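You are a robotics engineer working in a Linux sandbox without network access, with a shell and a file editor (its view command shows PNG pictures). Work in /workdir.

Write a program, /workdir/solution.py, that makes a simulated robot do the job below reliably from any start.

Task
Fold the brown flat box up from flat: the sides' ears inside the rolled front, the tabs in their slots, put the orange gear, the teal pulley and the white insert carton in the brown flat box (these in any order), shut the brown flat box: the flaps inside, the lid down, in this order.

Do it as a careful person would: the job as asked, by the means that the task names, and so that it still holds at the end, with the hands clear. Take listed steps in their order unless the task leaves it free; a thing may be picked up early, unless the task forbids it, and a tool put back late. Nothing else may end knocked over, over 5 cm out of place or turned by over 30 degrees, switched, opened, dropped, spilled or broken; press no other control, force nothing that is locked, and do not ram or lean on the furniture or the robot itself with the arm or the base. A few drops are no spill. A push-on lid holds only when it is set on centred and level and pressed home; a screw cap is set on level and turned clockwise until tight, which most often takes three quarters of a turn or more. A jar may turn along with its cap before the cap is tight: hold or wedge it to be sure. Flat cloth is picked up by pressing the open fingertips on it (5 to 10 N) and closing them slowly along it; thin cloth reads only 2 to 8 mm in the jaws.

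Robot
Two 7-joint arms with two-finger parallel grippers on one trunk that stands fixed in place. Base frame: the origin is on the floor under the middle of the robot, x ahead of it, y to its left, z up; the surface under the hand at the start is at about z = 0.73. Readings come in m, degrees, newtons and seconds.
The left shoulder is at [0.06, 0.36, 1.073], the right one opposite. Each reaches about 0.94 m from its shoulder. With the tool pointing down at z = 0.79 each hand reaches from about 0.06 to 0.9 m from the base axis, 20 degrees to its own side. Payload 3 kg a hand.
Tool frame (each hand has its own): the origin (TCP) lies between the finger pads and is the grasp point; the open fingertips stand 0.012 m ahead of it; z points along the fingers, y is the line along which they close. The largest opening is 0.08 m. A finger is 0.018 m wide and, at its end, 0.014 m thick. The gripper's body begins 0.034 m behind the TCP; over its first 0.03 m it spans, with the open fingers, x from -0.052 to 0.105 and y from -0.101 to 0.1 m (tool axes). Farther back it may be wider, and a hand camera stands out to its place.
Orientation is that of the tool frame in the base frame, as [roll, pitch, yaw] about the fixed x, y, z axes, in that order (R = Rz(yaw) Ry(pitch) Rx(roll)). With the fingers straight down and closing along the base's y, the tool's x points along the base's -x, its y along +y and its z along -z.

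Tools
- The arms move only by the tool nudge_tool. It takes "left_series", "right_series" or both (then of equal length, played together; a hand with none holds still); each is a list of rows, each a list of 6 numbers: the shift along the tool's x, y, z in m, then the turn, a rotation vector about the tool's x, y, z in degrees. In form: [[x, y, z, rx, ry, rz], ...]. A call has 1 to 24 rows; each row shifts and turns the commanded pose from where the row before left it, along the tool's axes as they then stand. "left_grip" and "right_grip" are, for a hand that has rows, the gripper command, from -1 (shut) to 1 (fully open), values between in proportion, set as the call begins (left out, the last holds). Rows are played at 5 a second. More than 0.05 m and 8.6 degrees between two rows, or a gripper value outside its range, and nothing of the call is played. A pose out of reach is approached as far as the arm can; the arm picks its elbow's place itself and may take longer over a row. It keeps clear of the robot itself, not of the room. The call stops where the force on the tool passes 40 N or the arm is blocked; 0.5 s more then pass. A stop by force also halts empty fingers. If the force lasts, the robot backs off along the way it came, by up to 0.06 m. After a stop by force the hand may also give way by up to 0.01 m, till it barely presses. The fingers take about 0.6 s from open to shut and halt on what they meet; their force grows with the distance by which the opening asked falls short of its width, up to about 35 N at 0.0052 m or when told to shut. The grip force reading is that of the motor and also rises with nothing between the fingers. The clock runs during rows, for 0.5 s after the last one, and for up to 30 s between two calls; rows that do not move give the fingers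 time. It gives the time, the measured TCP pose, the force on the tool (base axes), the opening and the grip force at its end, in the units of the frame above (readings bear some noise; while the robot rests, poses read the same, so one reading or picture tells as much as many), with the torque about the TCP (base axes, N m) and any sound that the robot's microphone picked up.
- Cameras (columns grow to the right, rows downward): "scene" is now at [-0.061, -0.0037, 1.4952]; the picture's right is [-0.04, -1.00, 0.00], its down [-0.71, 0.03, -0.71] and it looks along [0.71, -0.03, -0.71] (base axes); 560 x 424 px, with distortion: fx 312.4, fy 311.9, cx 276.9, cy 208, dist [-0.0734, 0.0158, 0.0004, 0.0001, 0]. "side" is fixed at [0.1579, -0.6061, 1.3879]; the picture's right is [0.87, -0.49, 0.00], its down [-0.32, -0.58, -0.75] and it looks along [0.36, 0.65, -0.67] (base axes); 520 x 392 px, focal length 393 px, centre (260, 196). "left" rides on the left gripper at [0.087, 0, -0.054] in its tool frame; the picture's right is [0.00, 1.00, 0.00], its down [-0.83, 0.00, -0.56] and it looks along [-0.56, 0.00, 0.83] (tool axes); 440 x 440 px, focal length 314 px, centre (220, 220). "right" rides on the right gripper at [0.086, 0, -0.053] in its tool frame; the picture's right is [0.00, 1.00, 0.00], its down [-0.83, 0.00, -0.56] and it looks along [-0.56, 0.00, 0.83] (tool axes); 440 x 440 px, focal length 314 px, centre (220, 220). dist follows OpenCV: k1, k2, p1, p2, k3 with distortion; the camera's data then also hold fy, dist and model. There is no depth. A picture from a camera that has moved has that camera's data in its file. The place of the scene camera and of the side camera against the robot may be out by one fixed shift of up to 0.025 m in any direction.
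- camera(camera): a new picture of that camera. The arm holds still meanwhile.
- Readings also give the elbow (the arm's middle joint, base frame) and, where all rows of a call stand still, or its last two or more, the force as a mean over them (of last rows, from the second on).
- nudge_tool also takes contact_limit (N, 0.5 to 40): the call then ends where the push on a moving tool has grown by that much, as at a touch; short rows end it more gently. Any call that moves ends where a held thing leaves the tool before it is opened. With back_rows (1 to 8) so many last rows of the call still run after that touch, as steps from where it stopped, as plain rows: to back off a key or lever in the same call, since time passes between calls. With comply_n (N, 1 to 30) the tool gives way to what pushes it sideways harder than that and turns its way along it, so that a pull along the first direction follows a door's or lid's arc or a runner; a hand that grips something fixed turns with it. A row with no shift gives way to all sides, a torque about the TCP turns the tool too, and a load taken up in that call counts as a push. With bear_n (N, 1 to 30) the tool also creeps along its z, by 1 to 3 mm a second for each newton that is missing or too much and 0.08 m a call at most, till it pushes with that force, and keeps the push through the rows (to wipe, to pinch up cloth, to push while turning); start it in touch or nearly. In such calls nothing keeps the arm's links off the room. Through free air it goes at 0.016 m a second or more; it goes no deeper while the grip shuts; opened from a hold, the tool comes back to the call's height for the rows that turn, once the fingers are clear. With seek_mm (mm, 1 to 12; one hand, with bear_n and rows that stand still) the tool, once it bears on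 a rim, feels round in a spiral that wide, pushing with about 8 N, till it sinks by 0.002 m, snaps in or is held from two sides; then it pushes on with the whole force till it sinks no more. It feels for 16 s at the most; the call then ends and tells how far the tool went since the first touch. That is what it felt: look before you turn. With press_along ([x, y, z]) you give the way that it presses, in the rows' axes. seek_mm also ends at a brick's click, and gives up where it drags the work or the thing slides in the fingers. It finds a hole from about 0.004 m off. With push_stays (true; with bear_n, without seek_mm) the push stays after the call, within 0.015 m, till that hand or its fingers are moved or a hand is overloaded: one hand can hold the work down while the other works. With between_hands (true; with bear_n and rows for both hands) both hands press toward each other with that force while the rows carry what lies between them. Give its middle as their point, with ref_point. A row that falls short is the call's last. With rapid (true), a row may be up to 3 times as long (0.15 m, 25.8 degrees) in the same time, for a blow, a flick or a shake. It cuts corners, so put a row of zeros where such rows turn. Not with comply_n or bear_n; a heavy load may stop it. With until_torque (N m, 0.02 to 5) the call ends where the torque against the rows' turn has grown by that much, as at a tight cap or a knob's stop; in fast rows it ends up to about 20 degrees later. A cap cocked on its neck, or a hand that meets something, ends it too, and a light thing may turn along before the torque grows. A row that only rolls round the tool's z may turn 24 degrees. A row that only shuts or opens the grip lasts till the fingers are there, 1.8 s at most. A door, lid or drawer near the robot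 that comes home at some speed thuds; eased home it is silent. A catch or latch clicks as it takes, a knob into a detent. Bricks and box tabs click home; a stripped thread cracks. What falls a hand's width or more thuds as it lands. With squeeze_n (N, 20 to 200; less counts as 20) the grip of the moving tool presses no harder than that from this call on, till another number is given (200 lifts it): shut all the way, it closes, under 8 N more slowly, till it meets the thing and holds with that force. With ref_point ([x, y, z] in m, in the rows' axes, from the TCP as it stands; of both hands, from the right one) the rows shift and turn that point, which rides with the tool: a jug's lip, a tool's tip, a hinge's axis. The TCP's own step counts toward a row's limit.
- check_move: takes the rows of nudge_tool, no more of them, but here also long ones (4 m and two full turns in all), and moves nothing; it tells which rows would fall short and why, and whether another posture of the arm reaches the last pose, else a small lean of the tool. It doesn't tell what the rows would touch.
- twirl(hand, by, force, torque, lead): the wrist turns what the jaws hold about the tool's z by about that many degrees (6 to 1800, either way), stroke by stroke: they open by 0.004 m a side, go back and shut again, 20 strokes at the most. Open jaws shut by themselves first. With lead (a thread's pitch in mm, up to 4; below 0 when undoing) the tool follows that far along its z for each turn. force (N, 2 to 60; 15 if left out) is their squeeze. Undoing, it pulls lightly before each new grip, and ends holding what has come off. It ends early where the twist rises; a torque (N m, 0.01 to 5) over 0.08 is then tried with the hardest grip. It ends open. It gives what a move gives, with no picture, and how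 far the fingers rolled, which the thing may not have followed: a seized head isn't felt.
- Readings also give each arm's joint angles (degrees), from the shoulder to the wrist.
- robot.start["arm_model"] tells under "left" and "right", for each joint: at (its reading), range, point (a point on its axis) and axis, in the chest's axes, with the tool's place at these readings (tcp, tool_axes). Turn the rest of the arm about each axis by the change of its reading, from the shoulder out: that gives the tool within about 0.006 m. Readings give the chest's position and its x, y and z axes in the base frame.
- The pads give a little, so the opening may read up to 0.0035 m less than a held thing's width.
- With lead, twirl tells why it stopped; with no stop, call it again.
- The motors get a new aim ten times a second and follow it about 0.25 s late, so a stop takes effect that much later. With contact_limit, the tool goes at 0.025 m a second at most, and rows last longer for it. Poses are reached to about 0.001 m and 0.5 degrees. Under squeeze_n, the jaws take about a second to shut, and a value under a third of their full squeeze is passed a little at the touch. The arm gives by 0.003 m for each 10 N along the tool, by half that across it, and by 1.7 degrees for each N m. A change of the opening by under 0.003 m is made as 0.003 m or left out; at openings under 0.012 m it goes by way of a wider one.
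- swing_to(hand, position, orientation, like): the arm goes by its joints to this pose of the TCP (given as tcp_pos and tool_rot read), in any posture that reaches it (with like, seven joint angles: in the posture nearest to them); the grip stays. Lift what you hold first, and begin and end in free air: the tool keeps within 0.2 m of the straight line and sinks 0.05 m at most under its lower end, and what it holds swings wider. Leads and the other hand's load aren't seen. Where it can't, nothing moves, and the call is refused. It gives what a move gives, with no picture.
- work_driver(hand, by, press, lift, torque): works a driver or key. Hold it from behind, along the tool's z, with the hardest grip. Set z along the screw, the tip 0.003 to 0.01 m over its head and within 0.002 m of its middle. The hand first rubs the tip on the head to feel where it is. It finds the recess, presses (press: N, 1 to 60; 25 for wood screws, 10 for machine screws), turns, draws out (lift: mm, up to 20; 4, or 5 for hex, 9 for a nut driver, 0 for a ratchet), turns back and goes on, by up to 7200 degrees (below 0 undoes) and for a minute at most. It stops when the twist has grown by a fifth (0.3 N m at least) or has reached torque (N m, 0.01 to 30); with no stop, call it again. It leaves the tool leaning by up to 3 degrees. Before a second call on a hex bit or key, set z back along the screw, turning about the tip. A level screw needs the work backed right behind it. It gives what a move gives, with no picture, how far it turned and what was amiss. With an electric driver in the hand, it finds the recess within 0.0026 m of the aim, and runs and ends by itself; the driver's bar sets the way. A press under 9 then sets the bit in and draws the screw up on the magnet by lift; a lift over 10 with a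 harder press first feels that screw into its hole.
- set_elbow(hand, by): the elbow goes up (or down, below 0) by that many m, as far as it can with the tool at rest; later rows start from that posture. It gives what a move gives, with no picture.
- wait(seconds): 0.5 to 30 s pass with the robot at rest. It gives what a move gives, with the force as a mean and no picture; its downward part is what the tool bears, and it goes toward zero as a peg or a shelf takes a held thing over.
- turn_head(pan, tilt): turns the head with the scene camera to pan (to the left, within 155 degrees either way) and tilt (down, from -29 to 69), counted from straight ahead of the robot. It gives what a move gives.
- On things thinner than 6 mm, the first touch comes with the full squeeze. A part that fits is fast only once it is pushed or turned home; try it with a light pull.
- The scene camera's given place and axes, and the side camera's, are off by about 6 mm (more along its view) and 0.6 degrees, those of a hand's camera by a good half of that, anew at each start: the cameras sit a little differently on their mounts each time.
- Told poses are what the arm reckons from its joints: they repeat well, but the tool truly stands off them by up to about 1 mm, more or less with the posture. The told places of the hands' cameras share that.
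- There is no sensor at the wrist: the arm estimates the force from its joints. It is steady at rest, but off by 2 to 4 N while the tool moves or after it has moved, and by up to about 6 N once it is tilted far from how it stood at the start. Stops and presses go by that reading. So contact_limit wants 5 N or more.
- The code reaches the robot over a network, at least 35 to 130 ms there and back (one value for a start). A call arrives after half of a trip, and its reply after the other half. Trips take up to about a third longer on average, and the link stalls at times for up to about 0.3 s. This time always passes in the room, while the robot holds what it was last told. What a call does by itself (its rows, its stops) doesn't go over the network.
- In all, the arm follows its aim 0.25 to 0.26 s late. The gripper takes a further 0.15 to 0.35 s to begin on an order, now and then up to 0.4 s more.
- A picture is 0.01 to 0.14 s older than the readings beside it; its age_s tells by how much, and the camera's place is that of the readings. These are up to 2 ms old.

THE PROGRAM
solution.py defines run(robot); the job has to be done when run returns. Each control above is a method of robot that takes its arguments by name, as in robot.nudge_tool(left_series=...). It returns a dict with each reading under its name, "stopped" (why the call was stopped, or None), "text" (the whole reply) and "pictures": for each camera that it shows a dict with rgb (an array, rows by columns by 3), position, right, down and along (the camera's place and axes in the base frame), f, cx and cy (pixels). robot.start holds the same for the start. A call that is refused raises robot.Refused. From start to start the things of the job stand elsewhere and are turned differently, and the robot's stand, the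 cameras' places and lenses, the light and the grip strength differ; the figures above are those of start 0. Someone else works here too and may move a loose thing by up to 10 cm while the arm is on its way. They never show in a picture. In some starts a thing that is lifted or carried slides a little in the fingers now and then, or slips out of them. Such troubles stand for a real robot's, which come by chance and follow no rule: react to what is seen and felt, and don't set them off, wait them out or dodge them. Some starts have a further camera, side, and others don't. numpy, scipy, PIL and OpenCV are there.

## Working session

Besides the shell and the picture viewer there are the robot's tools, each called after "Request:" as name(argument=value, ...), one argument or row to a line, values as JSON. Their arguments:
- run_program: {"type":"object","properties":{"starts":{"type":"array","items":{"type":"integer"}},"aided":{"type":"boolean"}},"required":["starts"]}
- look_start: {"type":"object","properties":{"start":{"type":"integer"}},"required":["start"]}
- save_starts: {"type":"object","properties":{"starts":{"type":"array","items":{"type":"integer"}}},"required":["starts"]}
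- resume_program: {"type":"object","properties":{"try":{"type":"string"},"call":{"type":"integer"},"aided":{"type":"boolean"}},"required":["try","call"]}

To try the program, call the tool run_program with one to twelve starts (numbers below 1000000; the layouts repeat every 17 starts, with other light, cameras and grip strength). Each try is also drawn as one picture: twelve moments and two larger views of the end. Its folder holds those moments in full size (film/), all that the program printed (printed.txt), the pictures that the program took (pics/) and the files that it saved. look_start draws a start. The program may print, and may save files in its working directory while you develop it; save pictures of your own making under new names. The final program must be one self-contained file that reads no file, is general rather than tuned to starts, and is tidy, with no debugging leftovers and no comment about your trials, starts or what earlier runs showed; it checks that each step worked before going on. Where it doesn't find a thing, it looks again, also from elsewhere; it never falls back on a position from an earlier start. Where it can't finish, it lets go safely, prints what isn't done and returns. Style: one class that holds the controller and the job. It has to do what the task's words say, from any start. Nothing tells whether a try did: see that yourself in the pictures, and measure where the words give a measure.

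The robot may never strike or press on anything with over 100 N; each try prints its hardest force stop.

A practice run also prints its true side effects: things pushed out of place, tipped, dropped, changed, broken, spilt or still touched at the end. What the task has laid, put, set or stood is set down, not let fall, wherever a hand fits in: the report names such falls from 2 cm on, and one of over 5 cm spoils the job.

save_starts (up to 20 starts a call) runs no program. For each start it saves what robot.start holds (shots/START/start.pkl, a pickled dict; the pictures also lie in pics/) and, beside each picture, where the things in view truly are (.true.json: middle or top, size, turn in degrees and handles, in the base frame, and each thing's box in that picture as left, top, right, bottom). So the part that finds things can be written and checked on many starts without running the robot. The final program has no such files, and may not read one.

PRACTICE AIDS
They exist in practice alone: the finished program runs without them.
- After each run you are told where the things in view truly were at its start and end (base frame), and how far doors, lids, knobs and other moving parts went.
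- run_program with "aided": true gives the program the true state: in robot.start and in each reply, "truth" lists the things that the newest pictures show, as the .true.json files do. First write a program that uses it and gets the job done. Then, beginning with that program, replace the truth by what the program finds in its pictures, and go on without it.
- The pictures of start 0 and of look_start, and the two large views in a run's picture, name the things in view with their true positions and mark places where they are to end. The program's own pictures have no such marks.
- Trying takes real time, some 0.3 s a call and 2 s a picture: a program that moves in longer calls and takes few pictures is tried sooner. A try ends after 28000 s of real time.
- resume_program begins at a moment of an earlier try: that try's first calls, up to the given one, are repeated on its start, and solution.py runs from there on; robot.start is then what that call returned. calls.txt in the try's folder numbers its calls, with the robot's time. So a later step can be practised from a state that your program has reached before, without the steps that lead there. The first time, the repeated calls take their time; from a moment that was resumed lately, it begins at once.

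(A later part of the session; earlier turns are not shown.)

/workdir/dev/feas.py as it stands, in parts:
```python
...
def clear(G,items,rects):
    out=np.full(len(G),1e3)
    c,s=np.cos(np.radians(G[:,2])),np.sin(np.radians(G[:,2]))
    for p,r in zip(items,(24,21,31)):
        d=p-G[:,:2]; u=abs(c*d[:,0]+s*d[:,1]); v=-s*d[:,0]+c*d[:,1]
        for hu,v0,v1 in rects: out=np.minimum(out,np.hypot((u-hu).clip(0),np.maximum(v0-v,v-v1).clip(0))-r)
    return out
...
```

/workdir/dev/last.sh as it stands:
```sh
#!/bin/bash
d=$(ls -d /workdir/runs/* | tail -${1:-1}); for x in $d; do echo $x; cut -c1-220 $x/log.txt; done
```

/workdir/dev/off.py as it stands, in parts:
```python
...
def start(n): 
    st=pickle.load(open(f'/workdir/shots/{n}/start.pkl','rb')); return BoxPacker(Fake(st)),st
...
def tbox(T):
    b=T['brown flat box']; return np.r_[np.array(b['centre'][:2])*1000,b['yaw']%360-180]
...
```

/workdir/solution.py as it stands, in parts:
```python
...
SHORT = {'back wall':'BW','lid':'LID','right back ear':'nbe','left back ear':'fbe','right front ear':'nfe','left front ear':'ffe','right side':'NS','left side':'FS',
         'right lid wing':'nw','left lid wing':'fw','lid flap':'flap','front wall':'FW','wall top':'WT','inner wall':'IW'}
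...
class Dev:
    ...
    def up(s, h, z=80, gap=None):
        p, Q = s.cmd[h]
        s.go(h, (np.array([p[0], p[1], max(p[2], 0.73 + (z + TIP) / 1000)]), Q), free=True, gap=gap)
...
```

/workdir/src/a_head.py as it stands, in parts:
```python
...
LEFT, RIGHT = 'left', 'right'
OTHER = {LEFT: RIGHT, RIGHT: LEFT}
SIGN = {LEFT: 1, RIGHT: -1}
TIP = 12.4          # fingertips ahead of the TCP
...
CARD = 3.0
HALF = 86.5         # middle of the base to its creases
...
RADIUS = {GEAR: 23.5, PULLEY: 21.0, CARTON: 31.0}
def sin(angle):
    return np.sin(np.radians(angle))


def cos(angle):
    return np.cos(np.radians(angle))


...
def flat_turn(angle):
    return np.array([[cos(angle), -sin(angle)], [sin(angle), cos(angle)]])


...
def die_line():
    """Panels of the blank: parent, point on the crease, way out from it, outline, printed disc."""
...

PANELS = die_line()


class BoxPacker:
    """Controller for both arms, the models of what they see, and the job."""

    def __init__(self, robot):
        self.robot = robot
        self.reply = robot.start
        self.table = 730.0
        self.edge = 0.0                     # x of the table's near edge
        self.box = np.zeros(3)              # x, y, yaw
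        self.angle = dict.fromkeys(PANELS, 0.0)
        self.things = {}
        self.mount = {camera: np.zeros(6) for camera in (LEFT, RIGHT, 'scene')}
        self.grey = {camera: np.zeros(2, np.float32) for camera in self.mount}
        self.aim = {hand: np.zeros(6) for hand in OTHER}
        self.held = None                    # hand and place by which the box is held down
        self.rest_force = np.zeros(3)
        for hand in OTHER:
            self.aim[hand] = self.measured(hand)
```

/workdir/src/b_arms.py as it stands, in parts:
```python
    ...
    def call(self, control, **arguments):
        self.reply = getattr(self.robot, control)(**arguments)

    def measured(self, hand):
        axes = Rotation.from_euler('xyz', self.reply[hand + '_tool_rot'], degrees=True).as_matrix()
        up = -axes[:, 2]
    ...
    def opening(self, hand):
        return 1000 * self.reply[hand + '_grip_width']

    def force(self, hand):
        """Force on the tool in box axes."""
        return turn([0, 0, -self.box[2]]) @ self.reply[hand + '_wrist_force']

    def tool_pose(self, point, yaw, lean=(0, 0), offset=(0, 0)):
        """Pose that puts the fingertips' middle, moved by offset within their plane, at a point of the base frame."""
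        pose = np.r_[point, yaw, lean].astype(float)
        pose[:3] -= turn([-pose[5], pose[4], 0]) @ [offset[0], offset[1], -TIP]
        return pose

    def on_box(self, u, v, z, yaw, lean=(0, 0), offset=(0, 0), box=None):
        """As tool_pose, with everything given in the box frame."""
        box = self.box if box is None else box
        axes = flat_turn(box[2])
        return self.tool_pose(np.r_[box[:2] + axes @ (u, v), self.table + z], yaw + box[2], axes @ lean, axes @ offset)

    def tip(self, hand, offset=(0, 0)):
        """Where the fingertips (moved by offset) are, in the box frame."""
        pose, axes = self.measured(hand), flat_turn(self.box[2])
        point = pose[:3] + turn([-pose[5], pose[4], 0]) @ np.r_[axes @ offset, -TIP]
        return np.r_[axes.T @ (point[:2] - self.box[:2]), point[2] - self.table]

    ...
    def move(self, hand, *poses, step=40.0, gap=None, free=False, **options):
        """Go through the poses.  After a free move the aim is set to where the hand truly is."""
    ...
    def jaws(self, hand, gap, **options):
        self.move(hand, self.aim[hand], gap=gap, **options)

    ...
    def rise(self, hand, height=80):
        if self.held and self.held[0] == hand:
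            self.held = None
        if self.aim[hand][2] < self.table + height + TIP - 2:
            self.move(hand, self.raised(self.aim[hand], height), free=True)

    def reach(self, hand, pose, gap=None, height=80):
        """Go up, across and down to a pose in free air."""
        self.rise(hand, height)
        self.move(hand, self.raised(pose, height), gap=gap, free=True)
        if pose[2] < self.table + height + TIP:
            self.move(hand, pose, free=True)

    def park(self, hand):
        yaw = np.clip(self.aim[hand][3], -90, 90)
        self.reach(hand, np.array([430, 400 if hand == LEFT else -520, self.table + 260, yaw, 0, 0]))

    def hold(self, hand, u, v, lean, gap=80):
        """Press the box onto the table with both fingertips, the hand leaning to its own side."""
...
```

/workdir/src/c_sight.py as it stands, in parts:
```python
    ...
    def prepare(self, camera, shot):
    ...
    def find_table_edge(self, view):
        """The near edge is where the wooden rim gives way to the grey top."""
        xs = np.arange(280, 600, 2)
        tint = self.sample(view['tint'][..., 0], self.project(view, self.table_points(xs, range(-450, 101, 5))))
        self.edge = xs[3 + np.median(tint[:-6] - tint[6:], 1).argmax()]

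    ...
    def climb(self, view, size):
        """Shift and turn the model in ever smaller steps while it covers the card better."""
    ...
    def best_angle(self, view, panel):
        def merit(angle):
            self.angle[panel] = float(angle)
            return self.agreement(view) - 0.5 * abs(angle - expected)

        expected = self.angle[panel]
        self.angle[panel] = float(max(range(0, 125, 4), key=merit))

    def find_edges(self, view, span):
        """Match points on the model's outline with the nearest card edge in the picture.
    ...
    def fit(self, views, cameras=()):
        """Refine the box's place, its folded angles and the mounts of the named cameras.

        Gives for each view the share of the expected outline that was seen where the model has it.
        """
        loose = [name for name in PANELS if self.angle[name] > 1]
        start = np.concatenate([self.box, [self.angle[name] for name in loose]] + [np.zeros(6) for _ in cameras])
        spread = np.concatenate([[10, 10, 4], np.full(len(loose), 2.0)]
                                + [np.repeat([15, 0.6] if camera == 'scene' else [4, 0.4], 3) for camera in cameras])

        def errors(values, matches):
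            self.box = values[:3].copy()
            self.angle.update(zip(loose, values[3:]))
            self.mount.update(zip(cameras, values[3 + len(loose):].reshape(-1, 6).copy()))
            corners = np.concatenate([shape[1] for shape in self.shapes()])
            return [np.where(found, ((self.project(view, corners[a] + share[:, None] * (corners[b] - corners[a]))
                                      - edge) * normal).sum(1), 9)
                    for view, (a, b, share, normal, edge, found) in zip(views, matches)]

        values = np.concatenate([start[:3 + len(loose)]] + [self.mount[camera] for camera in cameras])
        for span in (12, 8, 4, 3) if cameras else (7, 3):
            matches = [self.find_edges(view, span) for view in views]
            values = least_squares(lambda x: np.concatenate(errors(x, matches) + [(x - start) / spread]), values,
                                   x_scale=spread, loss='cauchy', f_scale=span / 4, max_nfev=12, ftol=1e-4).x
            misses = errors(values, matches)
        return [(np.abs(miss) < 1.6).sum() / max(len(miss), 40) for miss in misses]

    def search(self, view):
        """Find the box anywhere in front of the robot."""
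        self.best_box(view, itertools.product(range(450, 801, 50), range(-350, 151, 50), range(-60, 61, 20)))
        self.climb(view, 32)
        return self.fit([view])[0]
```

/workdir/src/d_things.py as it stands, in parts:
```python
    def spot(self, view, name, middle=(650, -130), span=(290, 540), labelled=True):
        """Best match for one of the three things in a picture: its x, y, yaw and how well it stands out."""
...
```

```bash
cd /workdir; python3 - <<'E'
p='src/a_head.py'; s=open(p).read()
s=s.replace('''PANELS = die_line()
''','''PANELS = die_line()

# What a stage needs of the box's place: hand places within reach (hand, u, v, lean), and strips
# (half width, from v, to v) that the box covers and that the fingers use.
STAGES = {
    'tray': {'reach': [(LEFT, 0, 20, 25), (LEFT, 87, 123, 0), (LEFT, 66, 49, 0), (LEFT, 0, 60, 0),
                       (RIGHT, 106, 20, 0), (RIGHT, 106, -40, 0)],
             'covers': [(138, -143, 143), (84, 0, 197), (126, -345, -143)],
             'uses': [(165, -55, 35), (12, 0, 235)]},
    'lid': {'reach': [(LEFT, 35, -30, 0), (LEFT, 0, -185, 25), (RIGHT, 95, -215, 0)],
            'covers': [(90, -143, 90), (126, -345, -143)],
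            'uses': [(100, -90, 110), (150, -255, -200)]}}
''')
s=s.replace("        self.things = {}\n","""        self.loose = set()                  # folded panels whose angles are followed in the pictures
        self.stage = 'tray'
        self.things = {}                    # x, y, yaw of the things that still lie on the table
        self.sure_table = np.zeros(2)       # range of y that is known to be table
        self.clicks = 0
""")
open(p,'w').write(s)
p='src/c_sight.py'; s=open(p).read()
s=s.replace("loose = [name for name in PANELS if self.angle[name] > 1]","loose = sorted(self.loose)")
s=s.replace("""        self.angle[panel] = float(max(range(0, 125, 4), key=merit))
""","""        self.angle[panel] = float(max(range(0, 125, 4), key=merit))
        self.loose.add(panel)
""")
open(p,'w').write(s)
p='src/b_arms.py'; s=open(p).read()
s=s.replace("""(**arguments)

    def measured""","""(**arguments)
        self.clicks += str(self.reply.get('heard', '')).count('click')

    def measured""")
open(p,'w').write(s)
E
cat > src/e_look.py <<'E'
    def peer(self, hand, point, yaw, height, slant=24):
        """Take a picture with a hand camera that sees a point of the table so far off the vertical."""
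        ahead = np.array([cos(yaw), sin(yaw)])
        place = point + ahead * (87 - (height + 66) * sin(slant) / cos(slant))
        pose = self.tool_pose(np.r_[place, self.table + height], yaw)
        inward = np.r_[np.array([60, 360 * SIGN[hand]]) - place, 0, 0, 0, 0]
        while self.slack(hand, pose) < 20:
            pose += 0.01 * inward
        self.reach(hand, pose)
        return self.picture(hand)

    def peer_at_box(self, hand, u, v, yaw, height):
        return self.peer(hand, self.box[:2] + flat_turn(self.box[2]) @ (u, v), yaw + self.box[2], height)

    def look(self, hand, u, v, yaw, height=160, unsure=()):
        """Renew the box's place from a hand camera, and seek the angles of the panels just worked on."""
        view = self.peer_at_box(hand, u, v, yaw, height)
        before = self.box
        for size in (8, 4):
            self.climb(view, size)
            for panel in unsure:
                self.best_angle(view, panel)
        if self.fit([view])[0] < 0.55:
            raise RuntimeError('the box is not seen as expected')
        if self.held and np.linalg.norm((self.box - before) * (1, 1, 2)) > 20:
            raise RuntimeError('the box has moved under the holding hand')

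    def find_box(self):
        """Find the box with the head camera, both hands out of the way."""
        for hand in OTHER:
            self.park(hand)
        if not self.edge:
            self.find_table_edge(self.picture('scene'))
        for _ in range(2):
            view = self.picture('scene')
            if self.search(view) > 0.45:
                return view
            self.call('turn_head', pan=-10, tilt=50)
        raise RuntimeError('the box is not found')

    def feel_table(self):
        """Touch the base to learn the height of the table."""
        self.reach(RIGHT, self.on_box(0, 0, 25, 90), gap=0)
        if self.move(RIGHT, self.on_box(0, 0, -20, 90), step=2, contact_limit=6):
            raise RuntimeError('the table is not felt')
        self.table += self.tip(RIGHT)[2] - CARD
        self.rise(RIGHT)

    def calibrate(self):
        """Learn how the cameras sit on their mounts from several views of the flat blank."""
        views = [self.find_box()]
        for hand, places in ((RIGHT, ((60, -70, 150), (-110, 10, 260), (-270, 100, 120))),
                             (LEFT, ((-60, 70, 150), (0, -10, 260), (140, -100, 120)))):
            if hand == RIGHT:
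                self.feel_table()
            for v, yaw, height in places:
                views.append(self.peer_at_box(hand, 0, v, yaw - self.box[2], height))
                self.climb(views[-1], 16)
            if hand == RIGHT:
                self.park(hand)
        self.fit(views[1:], (LEFT, RIGHT))
        hands = self.box
        self.search(views[0])
        self.mount['scene'][:3] += views[0]['axes'].T @ np.r_[hands[:2] - self.box[:2], 0]
        self.box = hands
        seen = self.fit(views, (LEFT, RIGHT, 'scene'))
        self.find_table_edge(views[0])
        self.sure_table = self.box[1] + np.array([-300, 190]) * cos(self.box[2])
        return min(seen[1:]) > 0.7

    def find_things(self, names):
        """Look for the named things from above: first where they should be, then all over the table."""
        missing = set(names)
        places = [(LEFT, 640, self.sure_table[1] + 40), (LEFT, 740, 150), (LEFT, 540, 230), (LEFT, 540, -30),
                  (RIGHT, 780, -150), (RIGHT, 560, -250), (RIGHT, 700, -480)]
        for hand, x, y in places:
            if not missing:
                break
            if self.measured(OTHER[hand])[1] * SIGN[hand] > -390:
                self.park(OTHER[hand])
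            view = self.peer(hand, np.array([x, y]), 0, 330, 28)
            for name in sorted(missing):
                place, contrast = self.spot(view, name)
                if contrast > 0.115:
                    self.things[name] = place
                    self.sure_table[1] = max(self.sure_table[1], place[1] + 20)
                    missing.remove(name)
        return not missing

E
cat > src/f_fold.py <<'E'
    # --------------------------------------------------------------- folding

    @staticmethod
    def crease(panel, along):
        """A point on a panel's crease, the way out from it, and the panel's width."""
        _, point, out, outline, _ = PANELS[panel]
        out = np.array(out, float)
        return point + along * np.abs(out[::-1]), out, ((np.array(outline) - point) @ out).max()

    def lift(self, hand, crease, out, width, yaw, gap=80, tops=(32, 60)):
        """Prise up the free edge of a flat panel with the pad of the outer finger while the other hand holds."""
        lean, offset = 200 / gap * out, gap / 2 * out

        def pad(distance, z):
            return self.on_box(*(crease + out * distance), z, yaw, lean, offset)

        self.reach(hand, pad(width + 6, 9), gap)
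        self.move(hand, pad(width + 6, -2), step=4)
        floor = self.tip(hand, offset)[2]
        if floor < -1.2:
            floor = 0.7
            self.move(hand, pad(width + 6, floor))
        radius = width - 5.5
        for top in tops:
            self.move(hand, pad(width - 2.5, floor), step=3)
            crease = crease + out * ((self.tip(hand, offset)[:2] - crease) @ out - width)
            if top == tops[0]:
                self.press(OTHER[hand], -7 * out)
            self.move(hand, pad(radius, floor), step=1)
            self.move(hand, *[pad(radius * cos(a), floor + radius * sin(a)) for a in np.linspace(0, top, 25)[1:]])
            self.move(hand, pad(width + 9, radius * sin(top)), pad(width + 9, floor + 3), step=10, free=True)

    def fold(self, hand, panel, along, top, lean=0, linger=8):
        """Push a raised side or wing over beyond upright and keep it there until the crease has set."""
        crease, out, width = self.crease(panel, along)

        def pad(distance, z):
            return self.on_box(*(crease + out * distance), z, -90 * SIGN[hand], 2.5 * out + (0, lean), 40 * out)

        def push(a):
            if a <= 90:
                return pad(width * cos(a) + 1.5 * sin(a) - 1, max(4, width * sin(a) - 1.5 * cos(a) - 8.5))
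            return pad((width - 10) * cos(a) + 1.5 * sin(a) - 1, 1.5 + (width - 10) * sin(a) - 1.5 * cos(a))

        if np.linalg.norm(self.aim[hand] - pad(width + 9, 4)) > 45:
            self.reach(hand, pad(width + 9, 4), 80)
        self.move(hand, pad(width + 9, 4), *[push(a) for a in np.linspace(15, top, int(top / 9))])
        self.call('wait', seconds=linger)
        self.move(hand, *[push(a) for a in np.linspace(top - 5, top / 2 - 10, 9)], free=True)
        self.angle[panel] = 0.625 * top - 8
        self.loose.add(panel)

    def lift_side(self, side, hand=RIGHT, shift=0):
        """Raise a flat side wall a little.  True if it stays up."""
        panel = side + ' side'
        self.hold(OTHER[hand], shift, -22 * SIGN[hand], 25)
        self.look(hand, 0, 60 * SIGN[hand], -90 * SIGN[hand], unsure=[panel] if panel in self.loose else [])
        if self.angle[panel] < 20:
            self.lift(hand, *self.crease(panel, 38 * SIGN[hand]), -90 * SIGN[hand])
            self.angle[panel] = 28
            self.look(hand, 0, 60 * SIGN[hand], -90 * SIGN[hand], unsure=[panel])
        return self.angle[panel] >= 18

    def fold_side(self, side):
        panel = side + ' side'
        if self.angle[panel] < 18 and not self.lift_side(side):
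            return False
        self.hold_front()
        self.fold(RIGHT, panel, 20, 145)
        self.look(RIGHT, 0, -20, 90, unsure=[panel])
        return self.angle[panel] > 72

    def hold_front(self):
        if self.held != (LEFT, 0, 172):
            self.reach(RIGHT, self.on_box(0, -150, 80, 90))
            self.hold(LEFT, 0, 172, 15)
            self.look(RIGHT, 0, -20, 90)

    def hold_lid(self):
        if self.held != (RIGHT, 0, -185):
            self.hold(RIGHT, 0, -185, 15)
            self.look(LEFT, 0, 60, -90)

    def fold_ear(self, side, end):
        """Take an ear between the fingers and swing it round its upright crease."""
        s, t = (1 if side == 'far' else -1), (1 if end == 'front' else -1)
        hand = LEFT if end == 'front' else RIGHT
        if end == 'front':
            self.hold_lid()
        else:
            self.hold_front()

        def grip(a):
            return self.on_box(s * (87.5 - 40 * sin(a)), t * (83.2 + 40 * cos(a)), 30, s * t * (a - 90))

        self.reach(hand, self.on_box(s * 95, t * 123, 30, -s * t * 90), 50)
        self.move(hand, grip(0))
        self.jaws(hand, 0, squeeze_n=20)
        gripped = 1 < self.opening(hand) < 6
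        if gripped:
            self.move(hand, *[grip(a) for a in np.linspace(0, 148, 20)[1:]])
            self.call('wait', seconds=7)
            self.move(hand, *[grip(a) for a in np.linspace(148, 86, 9)[1:]])
            self.angle[f'{side} {end} ear'] = 86
        self.jaws(hand, 24)
        self.rise(hand)
        return gripped

    def lift_front(self):
        self.hold_lid()
        self.look(LEFT, 0, 130, -90, unsure=['inner wall'] if 'inner wall' in self.loose else [])
        if self.angle['inner wall'] + self.angle['rim'] < 18:
            self.lift(LEFT, np.array([0, 141]), np.array([0, 1]), 52.5, 0)
            self.angle['inner wall'] = 28
            self.loose |= {'rim', 'front'}
            self.look(LEFT, 0, 130, -20, unsure=['inner wall'])
        return self.angle['inner wall'] + self.angle['rim'] >= 18

    def roll_front(self):
        """Roll the front over the ears with the back of one finger, then pinch it until the tabs click."""
        def pad(v, z, gap, lean=0):
            return self.on_box(0, v, z, 0, (0, lean), (0, -gap / 2))

        self.hold_lid()
        self.clicks = 0
        self.reach(LEFT, pad(218, 8, 0), 0)
        self.move(LEFT, pad(202, 8, 0), pad(192, 26, 0), pad(174, 50, 0), step=8)
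        self.move(LEFT, pad(174, 50, 52), gap=52, step=6)
        self.move(LEFT, pad(139, 72, 52, 10), pad(104, 76, 52, 15), step=8)
        self.move(LEFT, *[pad(v, z, 52, 15) for v, z in ((70, 74), (55, 70), (42, 63))], step=4)
        self.move(LEFT, *[pad(v, z, 52, 15) for v, z in ((47, 63), (50, 63), (50, 57), (50.5, 51), (53, 40))], step=2)
        for a, lean in ((35, 12), (50, 8), (62, 4), (72, 0), (82, 0), (90, 0)):
            v, z = 80.1 - 33 * cos(a) - 1.5 * sin(a), 54 - 33 * sin(a) + 1.5 * cos(a)
            gap = 90 - v if a < 90 else 7
            self.move(LEFT, pad(v, z, gap, lean), gap=gap, step=3)
        self.jaws(LEFT, 14)
        self.move(LEFT, self.on_box(0, 82, 9, 0), step=2)
        self.move(LEFT, self.on_box(0, 82, 0, 0), step=1)
        self.jaws(LEFT, 0, squeeze_n=20)
        self.jaws(LEFT, 0, squeeze_n=200)
        self.jaws(LEFT, 16)
        self.move(LEFT, self.on_box(0, 82, 14, 0), step=4)
        self.jaws(LEFT, 30)
        self.loose.clear()
        self.angle.update({'front': 90, 'rim': 84, 'inner wall': 96, 'near side': 90, 'far side': 90,
                           'near front ear': 90, 'far front ear': 90})
        self.look(LEFT, 0, 40, -90, 200)
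        return self.clicks >= 2

    # -------------------------------------------------------- moving the box

    def room(self, boxes, strips):
        """Distance from the strips to the nearest thing on the table, for many places of the box."""
        room = np.full(boxes.shape[:-1], 999.0)
        for name, place in self.things.items():
            x, y, c, s = place[0] - boxes[..., 0], place[1] - boxes[..., 1], cos(boxes[..., 2]), sin(boxes[..., 2])
            u, v = np.abs(c * x + s * y), c * y - s * x
            for half, low, high in strips:
                apart = np.hypot(np.maximum(u - half, 0), np.maximum(np.maximum(low - v, v - high), 0))
                room = np.minimum(room, apart - RADIUS[name])
        return room

    def drag_path(self, targets, count):
        """Places on the way to each target: the box draws away first and turns later."""
        share = np.linspace(0, 1, count + 1)[1:, None, None]
        return self.box + (targets - self.box) * share ** np.array([1, 0.7, 1.5])

    def best_place(self):
        """Where the box should lie for the present stage, or None if it may stay."""
        needs = STAGES[self.stage]
        boxes = np.array([self.box] + list(itertools.product(range(500, 721, 5), range(-300, 41, 5), (-4, 0, 4, 8))))

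        def point(u, v):
            return boxes[:, :2] + np.einsum('ijn,j->ni', flat_turn(boxes[:, 2]), (u, v))

        def lack(have, want):
            return np.maximum(want - have, 0)

        cost = 0.01 * np.linalg.norm(boxes - self.box, axis=1) + 0.2 * np.abs(boxes[:, 2]) + lack(8, abs(boxes[:, 2]))
        cost[0] -= 4
        for hand, u, v, lean in needs['reach']:
            poses = np.c_[point(u, v + TIP * sin(lean)), np.tile([self.table + 20, 0], (len(boxes), 1)),
                          point(0, lean) - point(0, 0)]
            slack = self.slack(hand, poses)
            cost += 0.15 * lack(slack, 35) + 2 * lack(slack, 12)
        room = self.room(boxes, needs['covers'] + needs['uses'])
        cost += 0.15 * lack(room, 35) + lack(room, 12)
        cost[1:] += lack(self.room(self.drag_path(boxes[1:], 6), needs['covers']).min(0), 10)
        for v in (HALF, -215):
            inside = point(-HALF, v)[:, 0] - self.edge
            cost += 0.03 * lack(inside, 80) + lack(inside, 20)
        cost += lack(point(0, -215)[:, 1], self.sure_table[0]) + lack(self.sure_table[1], point(0, 100)[:, 1])
        return boxes[cost.argmin()] if cost.argmin() else None

    def place_box(self):
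        """Drag the box by its near wall to where both arms can work on it.  True if it lies there."""
        target = self.best_place()
        if target is None:
            return True
        hand = LEFT if self.stage == 'tray' and self.box[2] < 5 else RIGHT

        def grip(box, z=25):
            return self.on_box(-HALF, 38 * SIGN[hand], z, -90 * SIGN[hand], box=box)

        if self.angle['near side'] < 70:
            if not self.lift_side('near', hand, 22):
                return False
            self.fold(hand, 'near side', 38 * SIGN[hand], 90, linger=0.5)
            self.move(hand, grip(self.box))
        else:
            self.park(OTHER[hand])
            self.look(hand, 0, 0, -90 * SIGN[hand])
            self.reach(hand, grip(self.box), 40)
        self.jaws(hand, 0, squeeze_n=200)
        self.jaws(hand, 0)
        if not 1 < self.opening(hand) < 6:
            raise RuntimeError('the near wall is not between the fingers')
        self.park(OTHER[hand])
        self.move(hand, *[grip(box, 26) for box in self.drag_path(target[None], 20)[:, 0]], grip(target), step=12)
        self.box = target
        self.jaws(hand, 80 if self.angle['near side'] < 70 else 40)
        self.look(hand, 0, 0, -90 * SIGN[hand], 220, unsure=['near side'] if self.stage == 'tray' else [])
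        self.park(hand)
        return np.linalg.norm((self.box - target) * (1, 1, 3)) < 20

E
cat > src/z_job.py <<'E'
    # ------------------------------------------------------------------- job

    def recover(self):
        """Let go, find the box again and bring it back within reach."""
        for hand in OTHER:
            if self.opening(hand) < 20:
                self.jaws(hand, 24)
            self.rise(hand, 120)
        self.find_box()
        self.place_box()

    def steps(self):
        yield 'the cameras calibrated', self.calibrate
        yield 'the three things found', lambda: self.find_things(RADIUS)
        yield 'the blank brought within reach', self.place_box
        for side in ('near', 'far'):
            yield f'the {side} side raised', lambda: self.angle[side + ' side'] >= 18 or self.lift_side(side)
        for side in ('far', 'near'):
            yield f'the {side} side folded up', lambda: self.fold_side(side)
        for end, side in itertools.product(('back', 'front'), ('far', 'near')):
            yield f'the {side} {end} ear folded in', lambda: self.fold_ear(side, end)
        yield 'the front raised', self.lift_front
        yield 'the front rolled over and its tabs in their slots', self.roll_front

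    def attempt(self, step):
        troubled = False
        for _ in range(3):
            try:
                if troubled:
                    self.recover()
                if step():
                    return True
                troubled = False
            except (RuntimeError, self.robot.Refused) as trouble:
                print('Trouble:', trouble)
                troubled = True
        return False

    def work(self):
        for goal, step in self.steps():
            if not self.attempt(step):
                print(f'Not done: {goal}, and all that follows.')
                return


def run(robot):
    BoxPacker(robot).work()
E
cat > dev/dbg.py <<'E'


# ---- debug wrapper (not part of the final program)
import pickle, traceback
np.set_printoptions(precision=1, suppress=True, linewidth=250)
LOG = open('log.txt', 'w', buffering=1)
def log(*a): print(*a, file=LOG)
print_ = print
NAMES = {'back wall':'back','lid':'lid','right back ear':'near back ear','left back ear':'far back ear','right front ear':'near front ear','left front ear':'far front ear','right side':'near side','left side':'far side',
         'right lid wing':'near wing','left lid wing':'far wing','lid flap':'flap','front wall':'front','wall top':'rim','inner wall':'inner wall'}
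def short(n): return ''.join(w[0] for w in n.split()) if ' ' in n else n[:2].upper()
class Dbg(BoxPacker):
    def __init__(s, robot):
        s.n = RESUME[1] if RESUME else 0; s.T = {}; s.peak = 0
        super().__init__(robot)
    def call(s, control, **kw):
        s.n += 1; super().call(control, **kw)
        if s.reply.get('heard'): log('   heard', s.n, s.reply['heard'])
        if s.reply['stopped'] and 'as was asked' not in s.reply['stopped']: log('   STOP', s.n, s.reply['stopped'][:110], s.tip(LEFT), s.force(LEFT), s.tip(RIGHT), s.force(RIGHT))
        for k in s.reply:
            if 'out of reach' in k: log('   SHORT', s.n, k[:5], s.reply[k])
    def picture(s, camera):
        s.n += 1; out = s.robot.camera(camera=camera)
        s.T = {t['name'].replace('brown flat box ', ''): t for t in out.get('truth', [])}
        pickle.dump((s.state(), s.reply_small()), open('see_%03d_%s.pkl' % (s.n, camera), 'wb'))
        return s.prepare(camera, out['pictures'][camera])
    def reply_small(s): return {k: v for k, v in s.reply.items() if k not in ('pictures', 'truth', 'text', 'arm_model')}
    def state(s): return {k: v for k, v in s.__dict__.items() if k not in ('robot', 'reply', 'T')}
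    def truth(s, all=False):
        t = s.T.get('brown flat box'); out = ''
        if t: out = 'err %s ' % (s.box - [t['centre'][0] * 1000, t['centre'][1] * 1000, t['yaw'] % 360 - 180])
        A = {NAMES[n]: t['now'] for n, t in s.T.items() if n in NAMES}
        return out + ' '.join('%s %.0f/%.0f' % (short(n), s.angle[n], a) for n, a in A.items() if abs(a - s.angle[n]) > (0.9 if all else 3.5) or n in s.new)
    new = ()
    def fit(s, views, cameras=()):
        q = super().fit(views, cameras); s.q = q; return q
    def look(s, hand, *a, **k):
        s.new = k.get('unsure', ())
        try: super().look(hand, *a, **k)
        finally: log('   look', s.n, hand[0], '%.2f' % s.q[0], s.box, s.truth())
    def st(s, *t):
        s.picture('scene'); s.new = (); log('   st', s.n, *t, s.tip(LEFT), s.force(LEFT), s.tip(RIGHT), s.force(RIGHT), s.truth())
    def best_place(s):
        t = super().best_place(); log('   plan', s.box, '->', t, 'edge', s.edge); return t
    def calibrate(s):
        ok = super().calibrate(); log('   cal', np.array(s.q) * 100, 'table %.1f' % s.table, s.truth()); return ok
    def press(s, hand, *a, **k):
        super().press(hand, *a, **k)
        if VERBOSE: log('   press', s.n, s.tip(hand), s.force(hand) - s.rest_force)
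    def work(s):
        skip = 0
        if RESUME:
            aim = s.aim; s.__dict__.update(pickle.loads(bytes.fromhex(RESUME[2]))); skip = RESUME[0]
        for k, (goal, step) in enumerate(s.steps()):
            if k < skip: continue
            if k >= STOP: break
            pickle.dump(s.state(), open('state_%02d.pkl' % k, 'wb'))
            log(k, goal, 'call', s.n, 't %.0f' % s.reply['time'])
            def wrapped():
                try: ok = step()
                except RuntimeError as e: log('   TROUBLE', s.n, str(e)[:80]); raise
                if not ok: log('   FAILED', s.n)
                return ok
            if not s.attempt(wrapped): log('GIVE UP'); break
        s.picture('scene'); s.new = PANELS; log('END', s.n, 't %.0f' % s.reply['time'], s.truth())
def run(robot):
    try: Dbg(robot).work()
    except Exception: log(traceback.format_exc()[-900:])
E
cat > dev/build.py <<'E'
import sys,glob,pickle
# build.py [final] [stop=N] [resume=RUN:STEP] [v] [extra=file]
A=dict(a.split('=') if '=' in a else (a,1) for a in sys.argv[1:])
s=''.join(open(f).read() for f in sorted(glob.glob('/workdir/src/*.py')))
if 'final' not in A:
    R=None
    if 'resume' in A:
        r,k=A['resume'].split(':'); d=glob.glob(f'/workdir/runs/{r}*')[0]; raw=open(f'{d}/state_{int(k):02d}.pkl','rb').read(); n=pickle.loads(raw)['n']
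        R=(int(k),n,raw.hex()); print('resume',d.split('/')[-1],'call',n)
    s+=f"\nRESUME={R!r}\nSTOP={A.get('stop',99)}\nVERBOSE={'v' in A}\n"+open('/workdir/dev/dbg.py').read()
    if 'extra' in A: s+=open(A['extra']).read()
open('/workdir/solution.py','w').write(s); compile(s,'s','exec')
E
python3 dev/build.py v; cat > dev/o6.py <<'E'
exec(open('/workdir/dev/off.py').read())
for n in range(17):
    b,st=start(n); T=truth(n); b.box=tbox(T); b.find_table_edge(b.prepare('scene',st['pictures']['scene']))
    b.things={k:np.r_[np.array(T[k]['centre'][:2])*1000,0] for k in RADIUS}
    b.sure_table=b.box[1]+np.array([-300,190])*cos(b.box[2]); b.sure_table[1]=max(b.sure_table[1],max(p[1] for p in b.things.values())+20)
    print(n,b.box,b.edge,end=' ')
    for b.stage in ('tray','lid'):
        t=b.best_place(); N=STAGES[b.stage]
        if t is None: t=b.box
        print('|',t,'slack %.0f'%min(b.slack(h,b.on_box(u,v,8,0,(0,l),box=t)) for h,u,v,l in N['reach']),'room %.0f path %.0f'%(b.room(t,N['covers']+N['uses']),b.room(b.drag_path(t[None],30),N['covers']).min()),'in %.0f'%(t[0]-86-b.edge),end=' '); b.box=t
    print()
E
python3 dev/o6.py
```

```text
0 [545. -53. -17.] 410 | [580. -80.   0.] slack 92 room 40 path 23 in 84 | [580. -80.   0.] slack 39 room 84 path 106 in 84 
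1 [ 620. -158.   35.] 386 | [ 580. -175.    0.] slack 36 room 35 path 40 in 108 | [ 555. -105.    0.] slack 38 room 58 path 78 in 83 
2 [660. -72.  12.] 432 | [650. -70.   0.] slack 35 room 42 path 42 in 132 | [620. -45.   0.] slack 36 room 96 path 116 in 102 
3 [608. -79. -37.] 424 | [ 600. -100.    0.] slack 64 room 35 path 43 in 90 | [ 600. -100.    0.] slack 12 room 131 path 152 in 90 
4 [ 642. -148.  -37.] 388 | [ 565. -170.    0.] slack 50 room 36 path 23 in 91 | [ 555. -105.    0.] slack 38 room 76 path 96 in 81 
5 [ 599. -142.   24.] 432 | [ 600. -140.    0.] slack 42 room 60 path 64 in 82 | [600. -65.   0.] slack 36 room 65 path 88 in 82 
6 [ 647. -183.    3.] 440 | [ 595. -155.    0.] slack 37 room 39 path 62 in 69 | [610. -55.   0.] slack 36 room 48 path 68 in 84 
7 [ 592. -191.   10.] 402 | [ 550. -215.    0.] slack 32 room 34 path 34 in 62 | [ 560. -105.    0.] slack 34 room 39 path 59 in 72 
8 [ 546. -118.   -7.] 386 | [ 546. -118.   -7.] slack 88 room 36 path 36 in 74 | [ 546. -118.   -7.] slack 43 room 108 path 130 in 74 
9 [688. -49. -12.] 446 | [650. -70.   0.] slack 35 room 44 path 50 in 118 | [620. -45.   0.] slack 36 room 114 path 135 in 88 
10 [ 707. -135.   -6.] 488 | [ 615. -165.    0.] slack 15 room 16 path 11 in 41 | [595. -90.   0.] slack 22 room 34 path 54 in 21 
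11 [605. -70.   6.] 446 | [ 615. -100.    0.] slack 52 room 37 path 37 in 83 | [615. -50.   0.] slack 36 room 94 path 115 in 83 
12 [ 658. -178.   36.] 520 | [ 635. -145.    4.] slack 16 room 19 path 21 in 29 | [630. -70.   0.] slack 12 room 28 path 48 in 24 
13 [ 539. -155.    2.] 406 | [ 575. -185.    0.] slack 33 room 35 path 36 in 83 | [ 565. -100.    0.] slack 35 room 34 path 56 in 73 
14 [ 632. -194.   38.] 372 | [ 575. -205.    0.] slack 20 room 15 path 16 in 117 | [ 525. -135.    0.] slack 33 room 34 path 54 in 67 
15 [656.  -3. -21.] 490 | [645. -60.   0.] slack 36 room 56 path 19 in 69 | [655.  -5.   0.] slack 35 room 79 path 98 in 79 
16 [ 603. -142.   -7.] 400 | [ 603. -142.   -7.] slack 29 room 27 path 27 in 117 | [570. -95.   0.] slack 35 room 43 path 65 in 84 
```

```bash
cd /workdir; sed -i 's/cost += 0.15 \* lack(slack, 35) + 2 \* lack(slack, 12)/cost += 0.1 * lack(slack, 35) + 0.3 * lack(slack, 25) + 2 * lack(slack, 12)/' src/f_fold.py; python3 dev/build.py v stop=5
```

```text
(no output)
```

Request:
run_program(
  starts=[3,14],
  aided=true,
)

```text
start 3: the program ran to its end; ended at 66 s after 35 calls; force stops 0; side effects: none; picture: runs/047_start3/film.png
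truly, at the start (base frame, m): brown flat box middle [0.608, -0.079, 0.731], turned 143.0 degrees; orange gear middle [0.515, 0.188, 0.741], turned -88.0 degrees; brown flat box inside top [0.607, -0.08, 0.733], turned 143.0 degrees; teal pulley middle [0.63, 0.188, 0.74], turned 60.0 degrees; white insert carton middle [0.724, 0.17, 0.74], turned -111.0 degrees; brown flat box back wall middle [0.541, -0.169, 0.731], turned to -0.0 degrees (shut 90.0, open 0.0); brown flat box lid middle [0.476, -0.254, 0.731], turned to -0.0 degrees (shut 90.0, open 0.0); brown flat box right back ear middle [0.452, -0.101, 0.731], turned to 0.0 degrees (shut 90.0, open 0.0); brown flat box right lid wing middle [0.393, -0.196, 0.731], turned to 0.0 degrees (shut 90.0, open 0.0); brown flat box left back ear middle [0.63, -0.236, 0.731], turned to 0.0 degrees (shut 90.0, open 0.0); brown flat box left lid wing middle [0.556, -0.318, 0.731], turned to 0.0 degrees (shut 90.0, open 0.0); brown flat box right side middle [0.519, -0.012, 0.731], turned to 0.0 degrees (shut 90.0, open 0.0); brown flat box left side middle [0.698, -0.146, 0.731], turned to -0.0 degrees (shut 90.0, open 0.0); brown flat box lid flap middle [0.415, -0.336, 0.731], turned to 0.0 degrees (shut 90.0, open 0.0); brown flat box front wall middle [0.676, 0.011, 0.731], turned to -0.0 degrees (shut 90.0, open 0.0); brown flat box right front ear middle [0.586, 0.078, 0.731], turned to -0.0 degrees (shut 90.0, open 0.0)
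truly, at the end (base frame, m): brown flat box middle [0.606, -0.08, 0.732], turned 143.0 degrees; orange gear middle [0.515, 0.188, 0.741], turned -88.0 degrees; brown flat box inside top [0.605, -0.081, 0.733], turned 143.0 degrees; teal pulley middle [0.63, 0.188, 0.74], turned 60.0 degrees; white insert carton middle [0.724, 0.17, 0.74], turned -111.0 degrees; brown flat box back wall middle [0.539, -0.17, 0.732], turned to 0.0 degrees (shut 90.0, open 0.0); brown flat box left side middle [0.696, -0.148, 0.732], turned to 0.0 degrees (shut 90.0, open 0.0); brown flat box left back ear middle [0.628, -0.237, 0.732], turned to 0.0 degrees (shut 90.0, open 0.0); brown flat box right side middle [0.517, -0.012, 0.732], turned to 0.0 degrees (shut 90.0, open 0.0); brown flat box front wall middle [0.674, 0.01, 0.732], turned to 0.0 degrees (shut 90.0, open 0.0); brown flat box right back ear middle [0.449, -0.102, 0.732], turned to 0.0 degrees (shut 90.0, open 0.0); brown flat box wall top middle [0.691, 0.033, 0.732], turned to -0.0 degrees (shut 90.0, open 0.0); brown flat box left front ear middle [0.763, -0.058, 0.732], turned to 0.0 degrees (shut 90.0, open 0.0); brown flat box inner wall middle [0.708, 0.055, 0.732], turned to -0.0 degrees (shut 90.0, open 0.0); brown flat box right front ear middle [0.585, 0.077, 0.732], turned to 0.0 degrees (shut 90.0, open 0.0); brown flat box lid middle [0.474, -0.255, 0.732], turned to -0.0 degrees (shut 90.0, open 0.0)
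truly, parts that move: brown flat box back wall turns from 90 (shut) to 0 (open) degrees: -0 at the start, -0 to -0 on the way, 0 at the end; brown flat box lid turns from 90 (shut) to 0 (open) degrees: -0 at the start, -0 to -0 on the way, -0 at the end; brown flat box right back ear turns from 90 (shut) to 0 (open) degrees: 0 at the start, 0 to 0 on the way, 0 at the end; brown flat box right lid wing turns from 90 (shut) to 0 (open) degrees: 0 at the start, 0 to 0 on the way, -0 at the end; brown flat box left back ear turns from 90 (shut) to 0 (open) degrees: 0 at the start, 0 to 0 on the way, 0 at the end; brown flat box left lid wing turns from 90 (shut) to 0 (open) degrees: 0 at the start, 0 to 0 on the way, 0 at the end; brown flat box right side turns from 90 (shut) to 0 (open) degrees: 0 at the start, 0 to 0 on the way, 0 at the end; brown flat box left side turns from 90 (shut) to 0 (open) degrees: -0 at the start, -0 to -0 on the way, 0 at the end
Trouble: left hand out of reach, approached as far as the arm can
Trouble: right hand out of reach, approached as far as the arm can
Trouble: right hand out of reach, approached as far as the arm can

start 14: the program ran to its end; ended at 141 s after 80 calls; force stops 0; side effects: parts box is still touched; picture: runs/047_start14/film.png
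truly, at the start (base frame, m): brown flat box middle [0.632, -0.194, 0.731], turned -142.0 degrees; orange gear middle [0.524, 0.032, 0.741], turned 58.0 degrees; brown flat box inside top [0.633, -0.196, 0.733], turned -142.0 degrees; teal pulley middle [0.618, 0.049, 0.74], turned 85.0 degrees; white insert carton middle [0.694, 0.065, 0.74], turned -51.0 degrees; brown flat box right side middle [0.543, -0.263, 0.731], turned to 0.0 degrees (shut 90.0, open 0.0); brown flat box right back ear middle [0.612, -0.351, 0.731], turned to 0.0 degrees (shut 90.0, open 0.0); brown flat box right front ear middle [0.474, -0.174, 0.731], turned to -0.0 degrees (shut 90.0, open 0.0); brown flat box back wall middle [0.701, -0.283, 0.731], turned to -0.0 degrees (shut 90.0, open 0.0); brown flat box left front ear middle [0.651, -0.037, 0.731], turned to -0.0 degrees (shut 90.0, open 0.0); brown flat box front wall middle [0.563, -0.106, 0.731], turned to -0.0 degrees (shut 90.0, open 0.0); brown flat box right lid wing middle [0.688, -0.433, 0.731], turned to 0.0 degrees (shut 90.0, open 0.0); brown flat box wall top middle [0.545, -0.083, 0.731], turned to -0.0 degrees (shut 90.0, open 0.0); brown flat box inner wall middle [0.527, -0.061, 0.731], turned to -0.0 degrees (shut 90.0, open 0.0); brown flat box lid middle [0.766, -0.367, 0.731], turned to 0.0 degrees (shut 90.0, open 0.0); brown flat box left side middle [0.72, -0.126, 0.731], turned to 0.0 degrees (shut 90.0, open 0.0)
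truly, at the end (base frame, m): brown flat box middle [0.583, -0.207, 0.731], turned 179.0 degrees; orange gear middle [0.524, 0.032, 0.741], turned 58.0 degrees; brown flat box inside top [0.583, -0.208, 0.733], turned 179.0 degrees; teal pulley middle [0.618, 0.049, 0.74], turned 85.0 degrees; white insert carton middle [0.694, 0.065, 0.74], turned -51.0 degrees; brown flat box left side middle [0.695, -0.208, 0.732], turned to 0.4 degrees (shut 90.0, open 0.0); brown flat box left back ear middle [0.694, -0.319, 0.732], turned to 0.2 degrees (shut 90.0, open 0.0); brown flat box front wall middle [0.584, -0.094, 0.732], turned to 0.0 degrees (shut 90.0, open 0.0); brown flat box right side middle [0.48, -0.206, 0.751], turned to 51.0 degrees (shut 90.0, open 0.0); brown flat box wall top middle [0.584, -0.065, 0.732], turned to -0.0 degrees (shut 90.0, open 0.0); brown flat box back wall middle [0.582, -0.319, 0.731], turned to -0.0 degrees (shut 90.0, open 0.0); brown flat box right front ear middle [0.481, -0.093, 0.751], turned to 0.0 degrees (shut 90.0, open 0.0); brown flat box left front ear middle [0.696, -0.095, 0.732], turned to 0.1 degrees (shut 90.0, open 0.0); brown flat box inner wall middle [0.585, -0.037, 0.732], turned to -0.0 degrees (shut 90.0, open 0.0); brown flat box right back ear middle [0.479, -0.317, 0.751], turned to 0.0 degrees (shut 90.0, open 0.0); brown flat box left lid wing middle [0.682, -0.43, 0.732], turned to 0.4 degrees (shut 90.0, open 0.0)
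truly, parts that move: brown flat box right side turns from 90 (shut) to 0 (open) degrees: 0 at the start, 0 to 89.9 on the way, 51 at the end; brown flat box right back ear turns from 90 (shut) to 0 (open) degrees: 0 at the start, 0 to 0 on the way, 0 at the end; brown flat box right front ear turns from 90 (shut) to 0 (open) degrees: -0 at the start, -0 to -0 on the way, 0 at the end; brown flat box back wall turns from 90 (shut) to 0 (open) degrees: -0 at the start, -0 to -0 on the way, -0 at the end; brown flat box left front ear turns from 90 (shut) to 0 (open) degrees: -0 at the start, -0 to 0.1 on the way, 0.1 at the end; brown flat box front wall turns from 90 (shut) to 0 (open) degrees: -0 at the start, -0 to 0.1 on the way, 0 at the end; brown flat box right lid wing turns from 90 (shut) to 0 (open) degrees: 0 at the start, 0 to 0 on the way, 0 at the end; brown flat box wall top turns from 90 (shut) to 0 (open) degrees: -0 at the start, -0 to -0 on the way, -0 at the end
Trouble: stopped in row 2 (right hand): the arm was blocked; the commanded pose is now the measured one
Trouble: left hand out of reach, approached as far as the arm can
Trouble: left hand out of reach, approached as far as the arm can
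```

```bash
cd /workdir; dev/last.sh 2
```

```text
/workdir/runs/047_start14
0 the cameras calibrated call 0 t 0
   cal [ 94.4  99.4 100.   96.7  98.3  99.6  95.5] table 730.1 err [-0.3  0.2 -0.2] 
1 the three things found call 22 t 43
2 the blank brought within reach call 24 t 50
   plan [ 631.7 -193.8   37.8] -> [ 570. -205.    0.] edge 400
   press 31 [22.8 20.9  5.4] [-1.   1.2 24.9]
   look 33 r 0.97 [ 631.3 -194.4   37.8] err [-0.7  0.6 -0.2] 
   press 40 [23.5 21.1  5.5] [ 5.8 -1.3 25.6]
   look 50 r 0.96 [ 631.8 -192.5   38.8] err [-1.2  0.5 -0.2] ns 26/25
   look 65 r 0.99 [ 582.5 -206.2   -0.6] err [-0.5  0.8  0.4] ns 50/51
3 the near side raised call 66 t 123
4 the far side raised call 66 t 123
   press 73 [-0.2 21.9  5.5] [-2.5  0.7 26.5]
   look 75 r 1.00 [ 582.7 -205.5   -0.6] err [-0.3  1.5  0.4] 
   STOP 77 stopped in row 2 (right hand): the arm was blocked; the commanded pose is now the measured one [ 0.6 22.5  6. ] [-1.7  0.7  0.9] [103.2 -38.8  16.8] [1.3 0.2 1.3]
   TROUBLE 77 stopped in row 2 (right hand): the arm was blocked; the commanded pose is now th
   SHORT 78 left  row 1 (row 1: the arm would meet the other arm; short by 0.037 m and 0.0 degrees)
   SHORT 79 left  row 1 (row 1: the arm would meet the other arm; short by 0.038 m and 0.0 degrees)
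GIVE UP
END 80 t 140 err [-0.3  1.5  0.4] fs 0/0 fbe 0/0 FR 0/0 ns 51/51 RI 0/-0 BA 0/-0 nfe 0/0 ffe 0/0 iw 0/-0 nbe 0/0 fw 0/0
/workdir/runs/047_start3
0 the cameras calibrated call 0 t 0
   cal [97.6 98.  95.1 96.2 96.1 98.5 99.4] table 730.0 err [ 0.7 -0.4 -0.6] 
1 the three things found call 21 t 41
2 the blank brought within reach call 25 t 49
   plan [608.7 -79.4 -37.6] -> [ 615. -100.    0.] edge 444
   press 31 [ 22.4 -22.    6.4] [-0.5 -0.1 25.7]
   SHORT 32 left  row 16 (row 16: the arm would meet the other arm; short by 0.012 m and 6.0 degrees)
   look 32 l 0.98 [608.7 -79.4 -37.6] err [ 0.7 -0.4 -0.6] 
   TROUBLE 32 left hand out of reach, approached as far as the arm can
   SHORT 33 right row 3 (row 3: the arm would meet the other arm; short by 0.018 m and 0.0 degrees)
   SHORT 34 right row 1 (row 1: the arm would meet the other arm; short by 0.03 m and 0.0 degrees)
GIVE UP
END 35 t 66 err [ 2.7  0.6 -0.6] BA 0/0 fs 0/0 fbe 0/0 ns 0/0 FR 0/0 nbe 0/0 RI 0/-0 ffe 0/0 iw 0/-0 nfe 0/0 LI 0/-0
```

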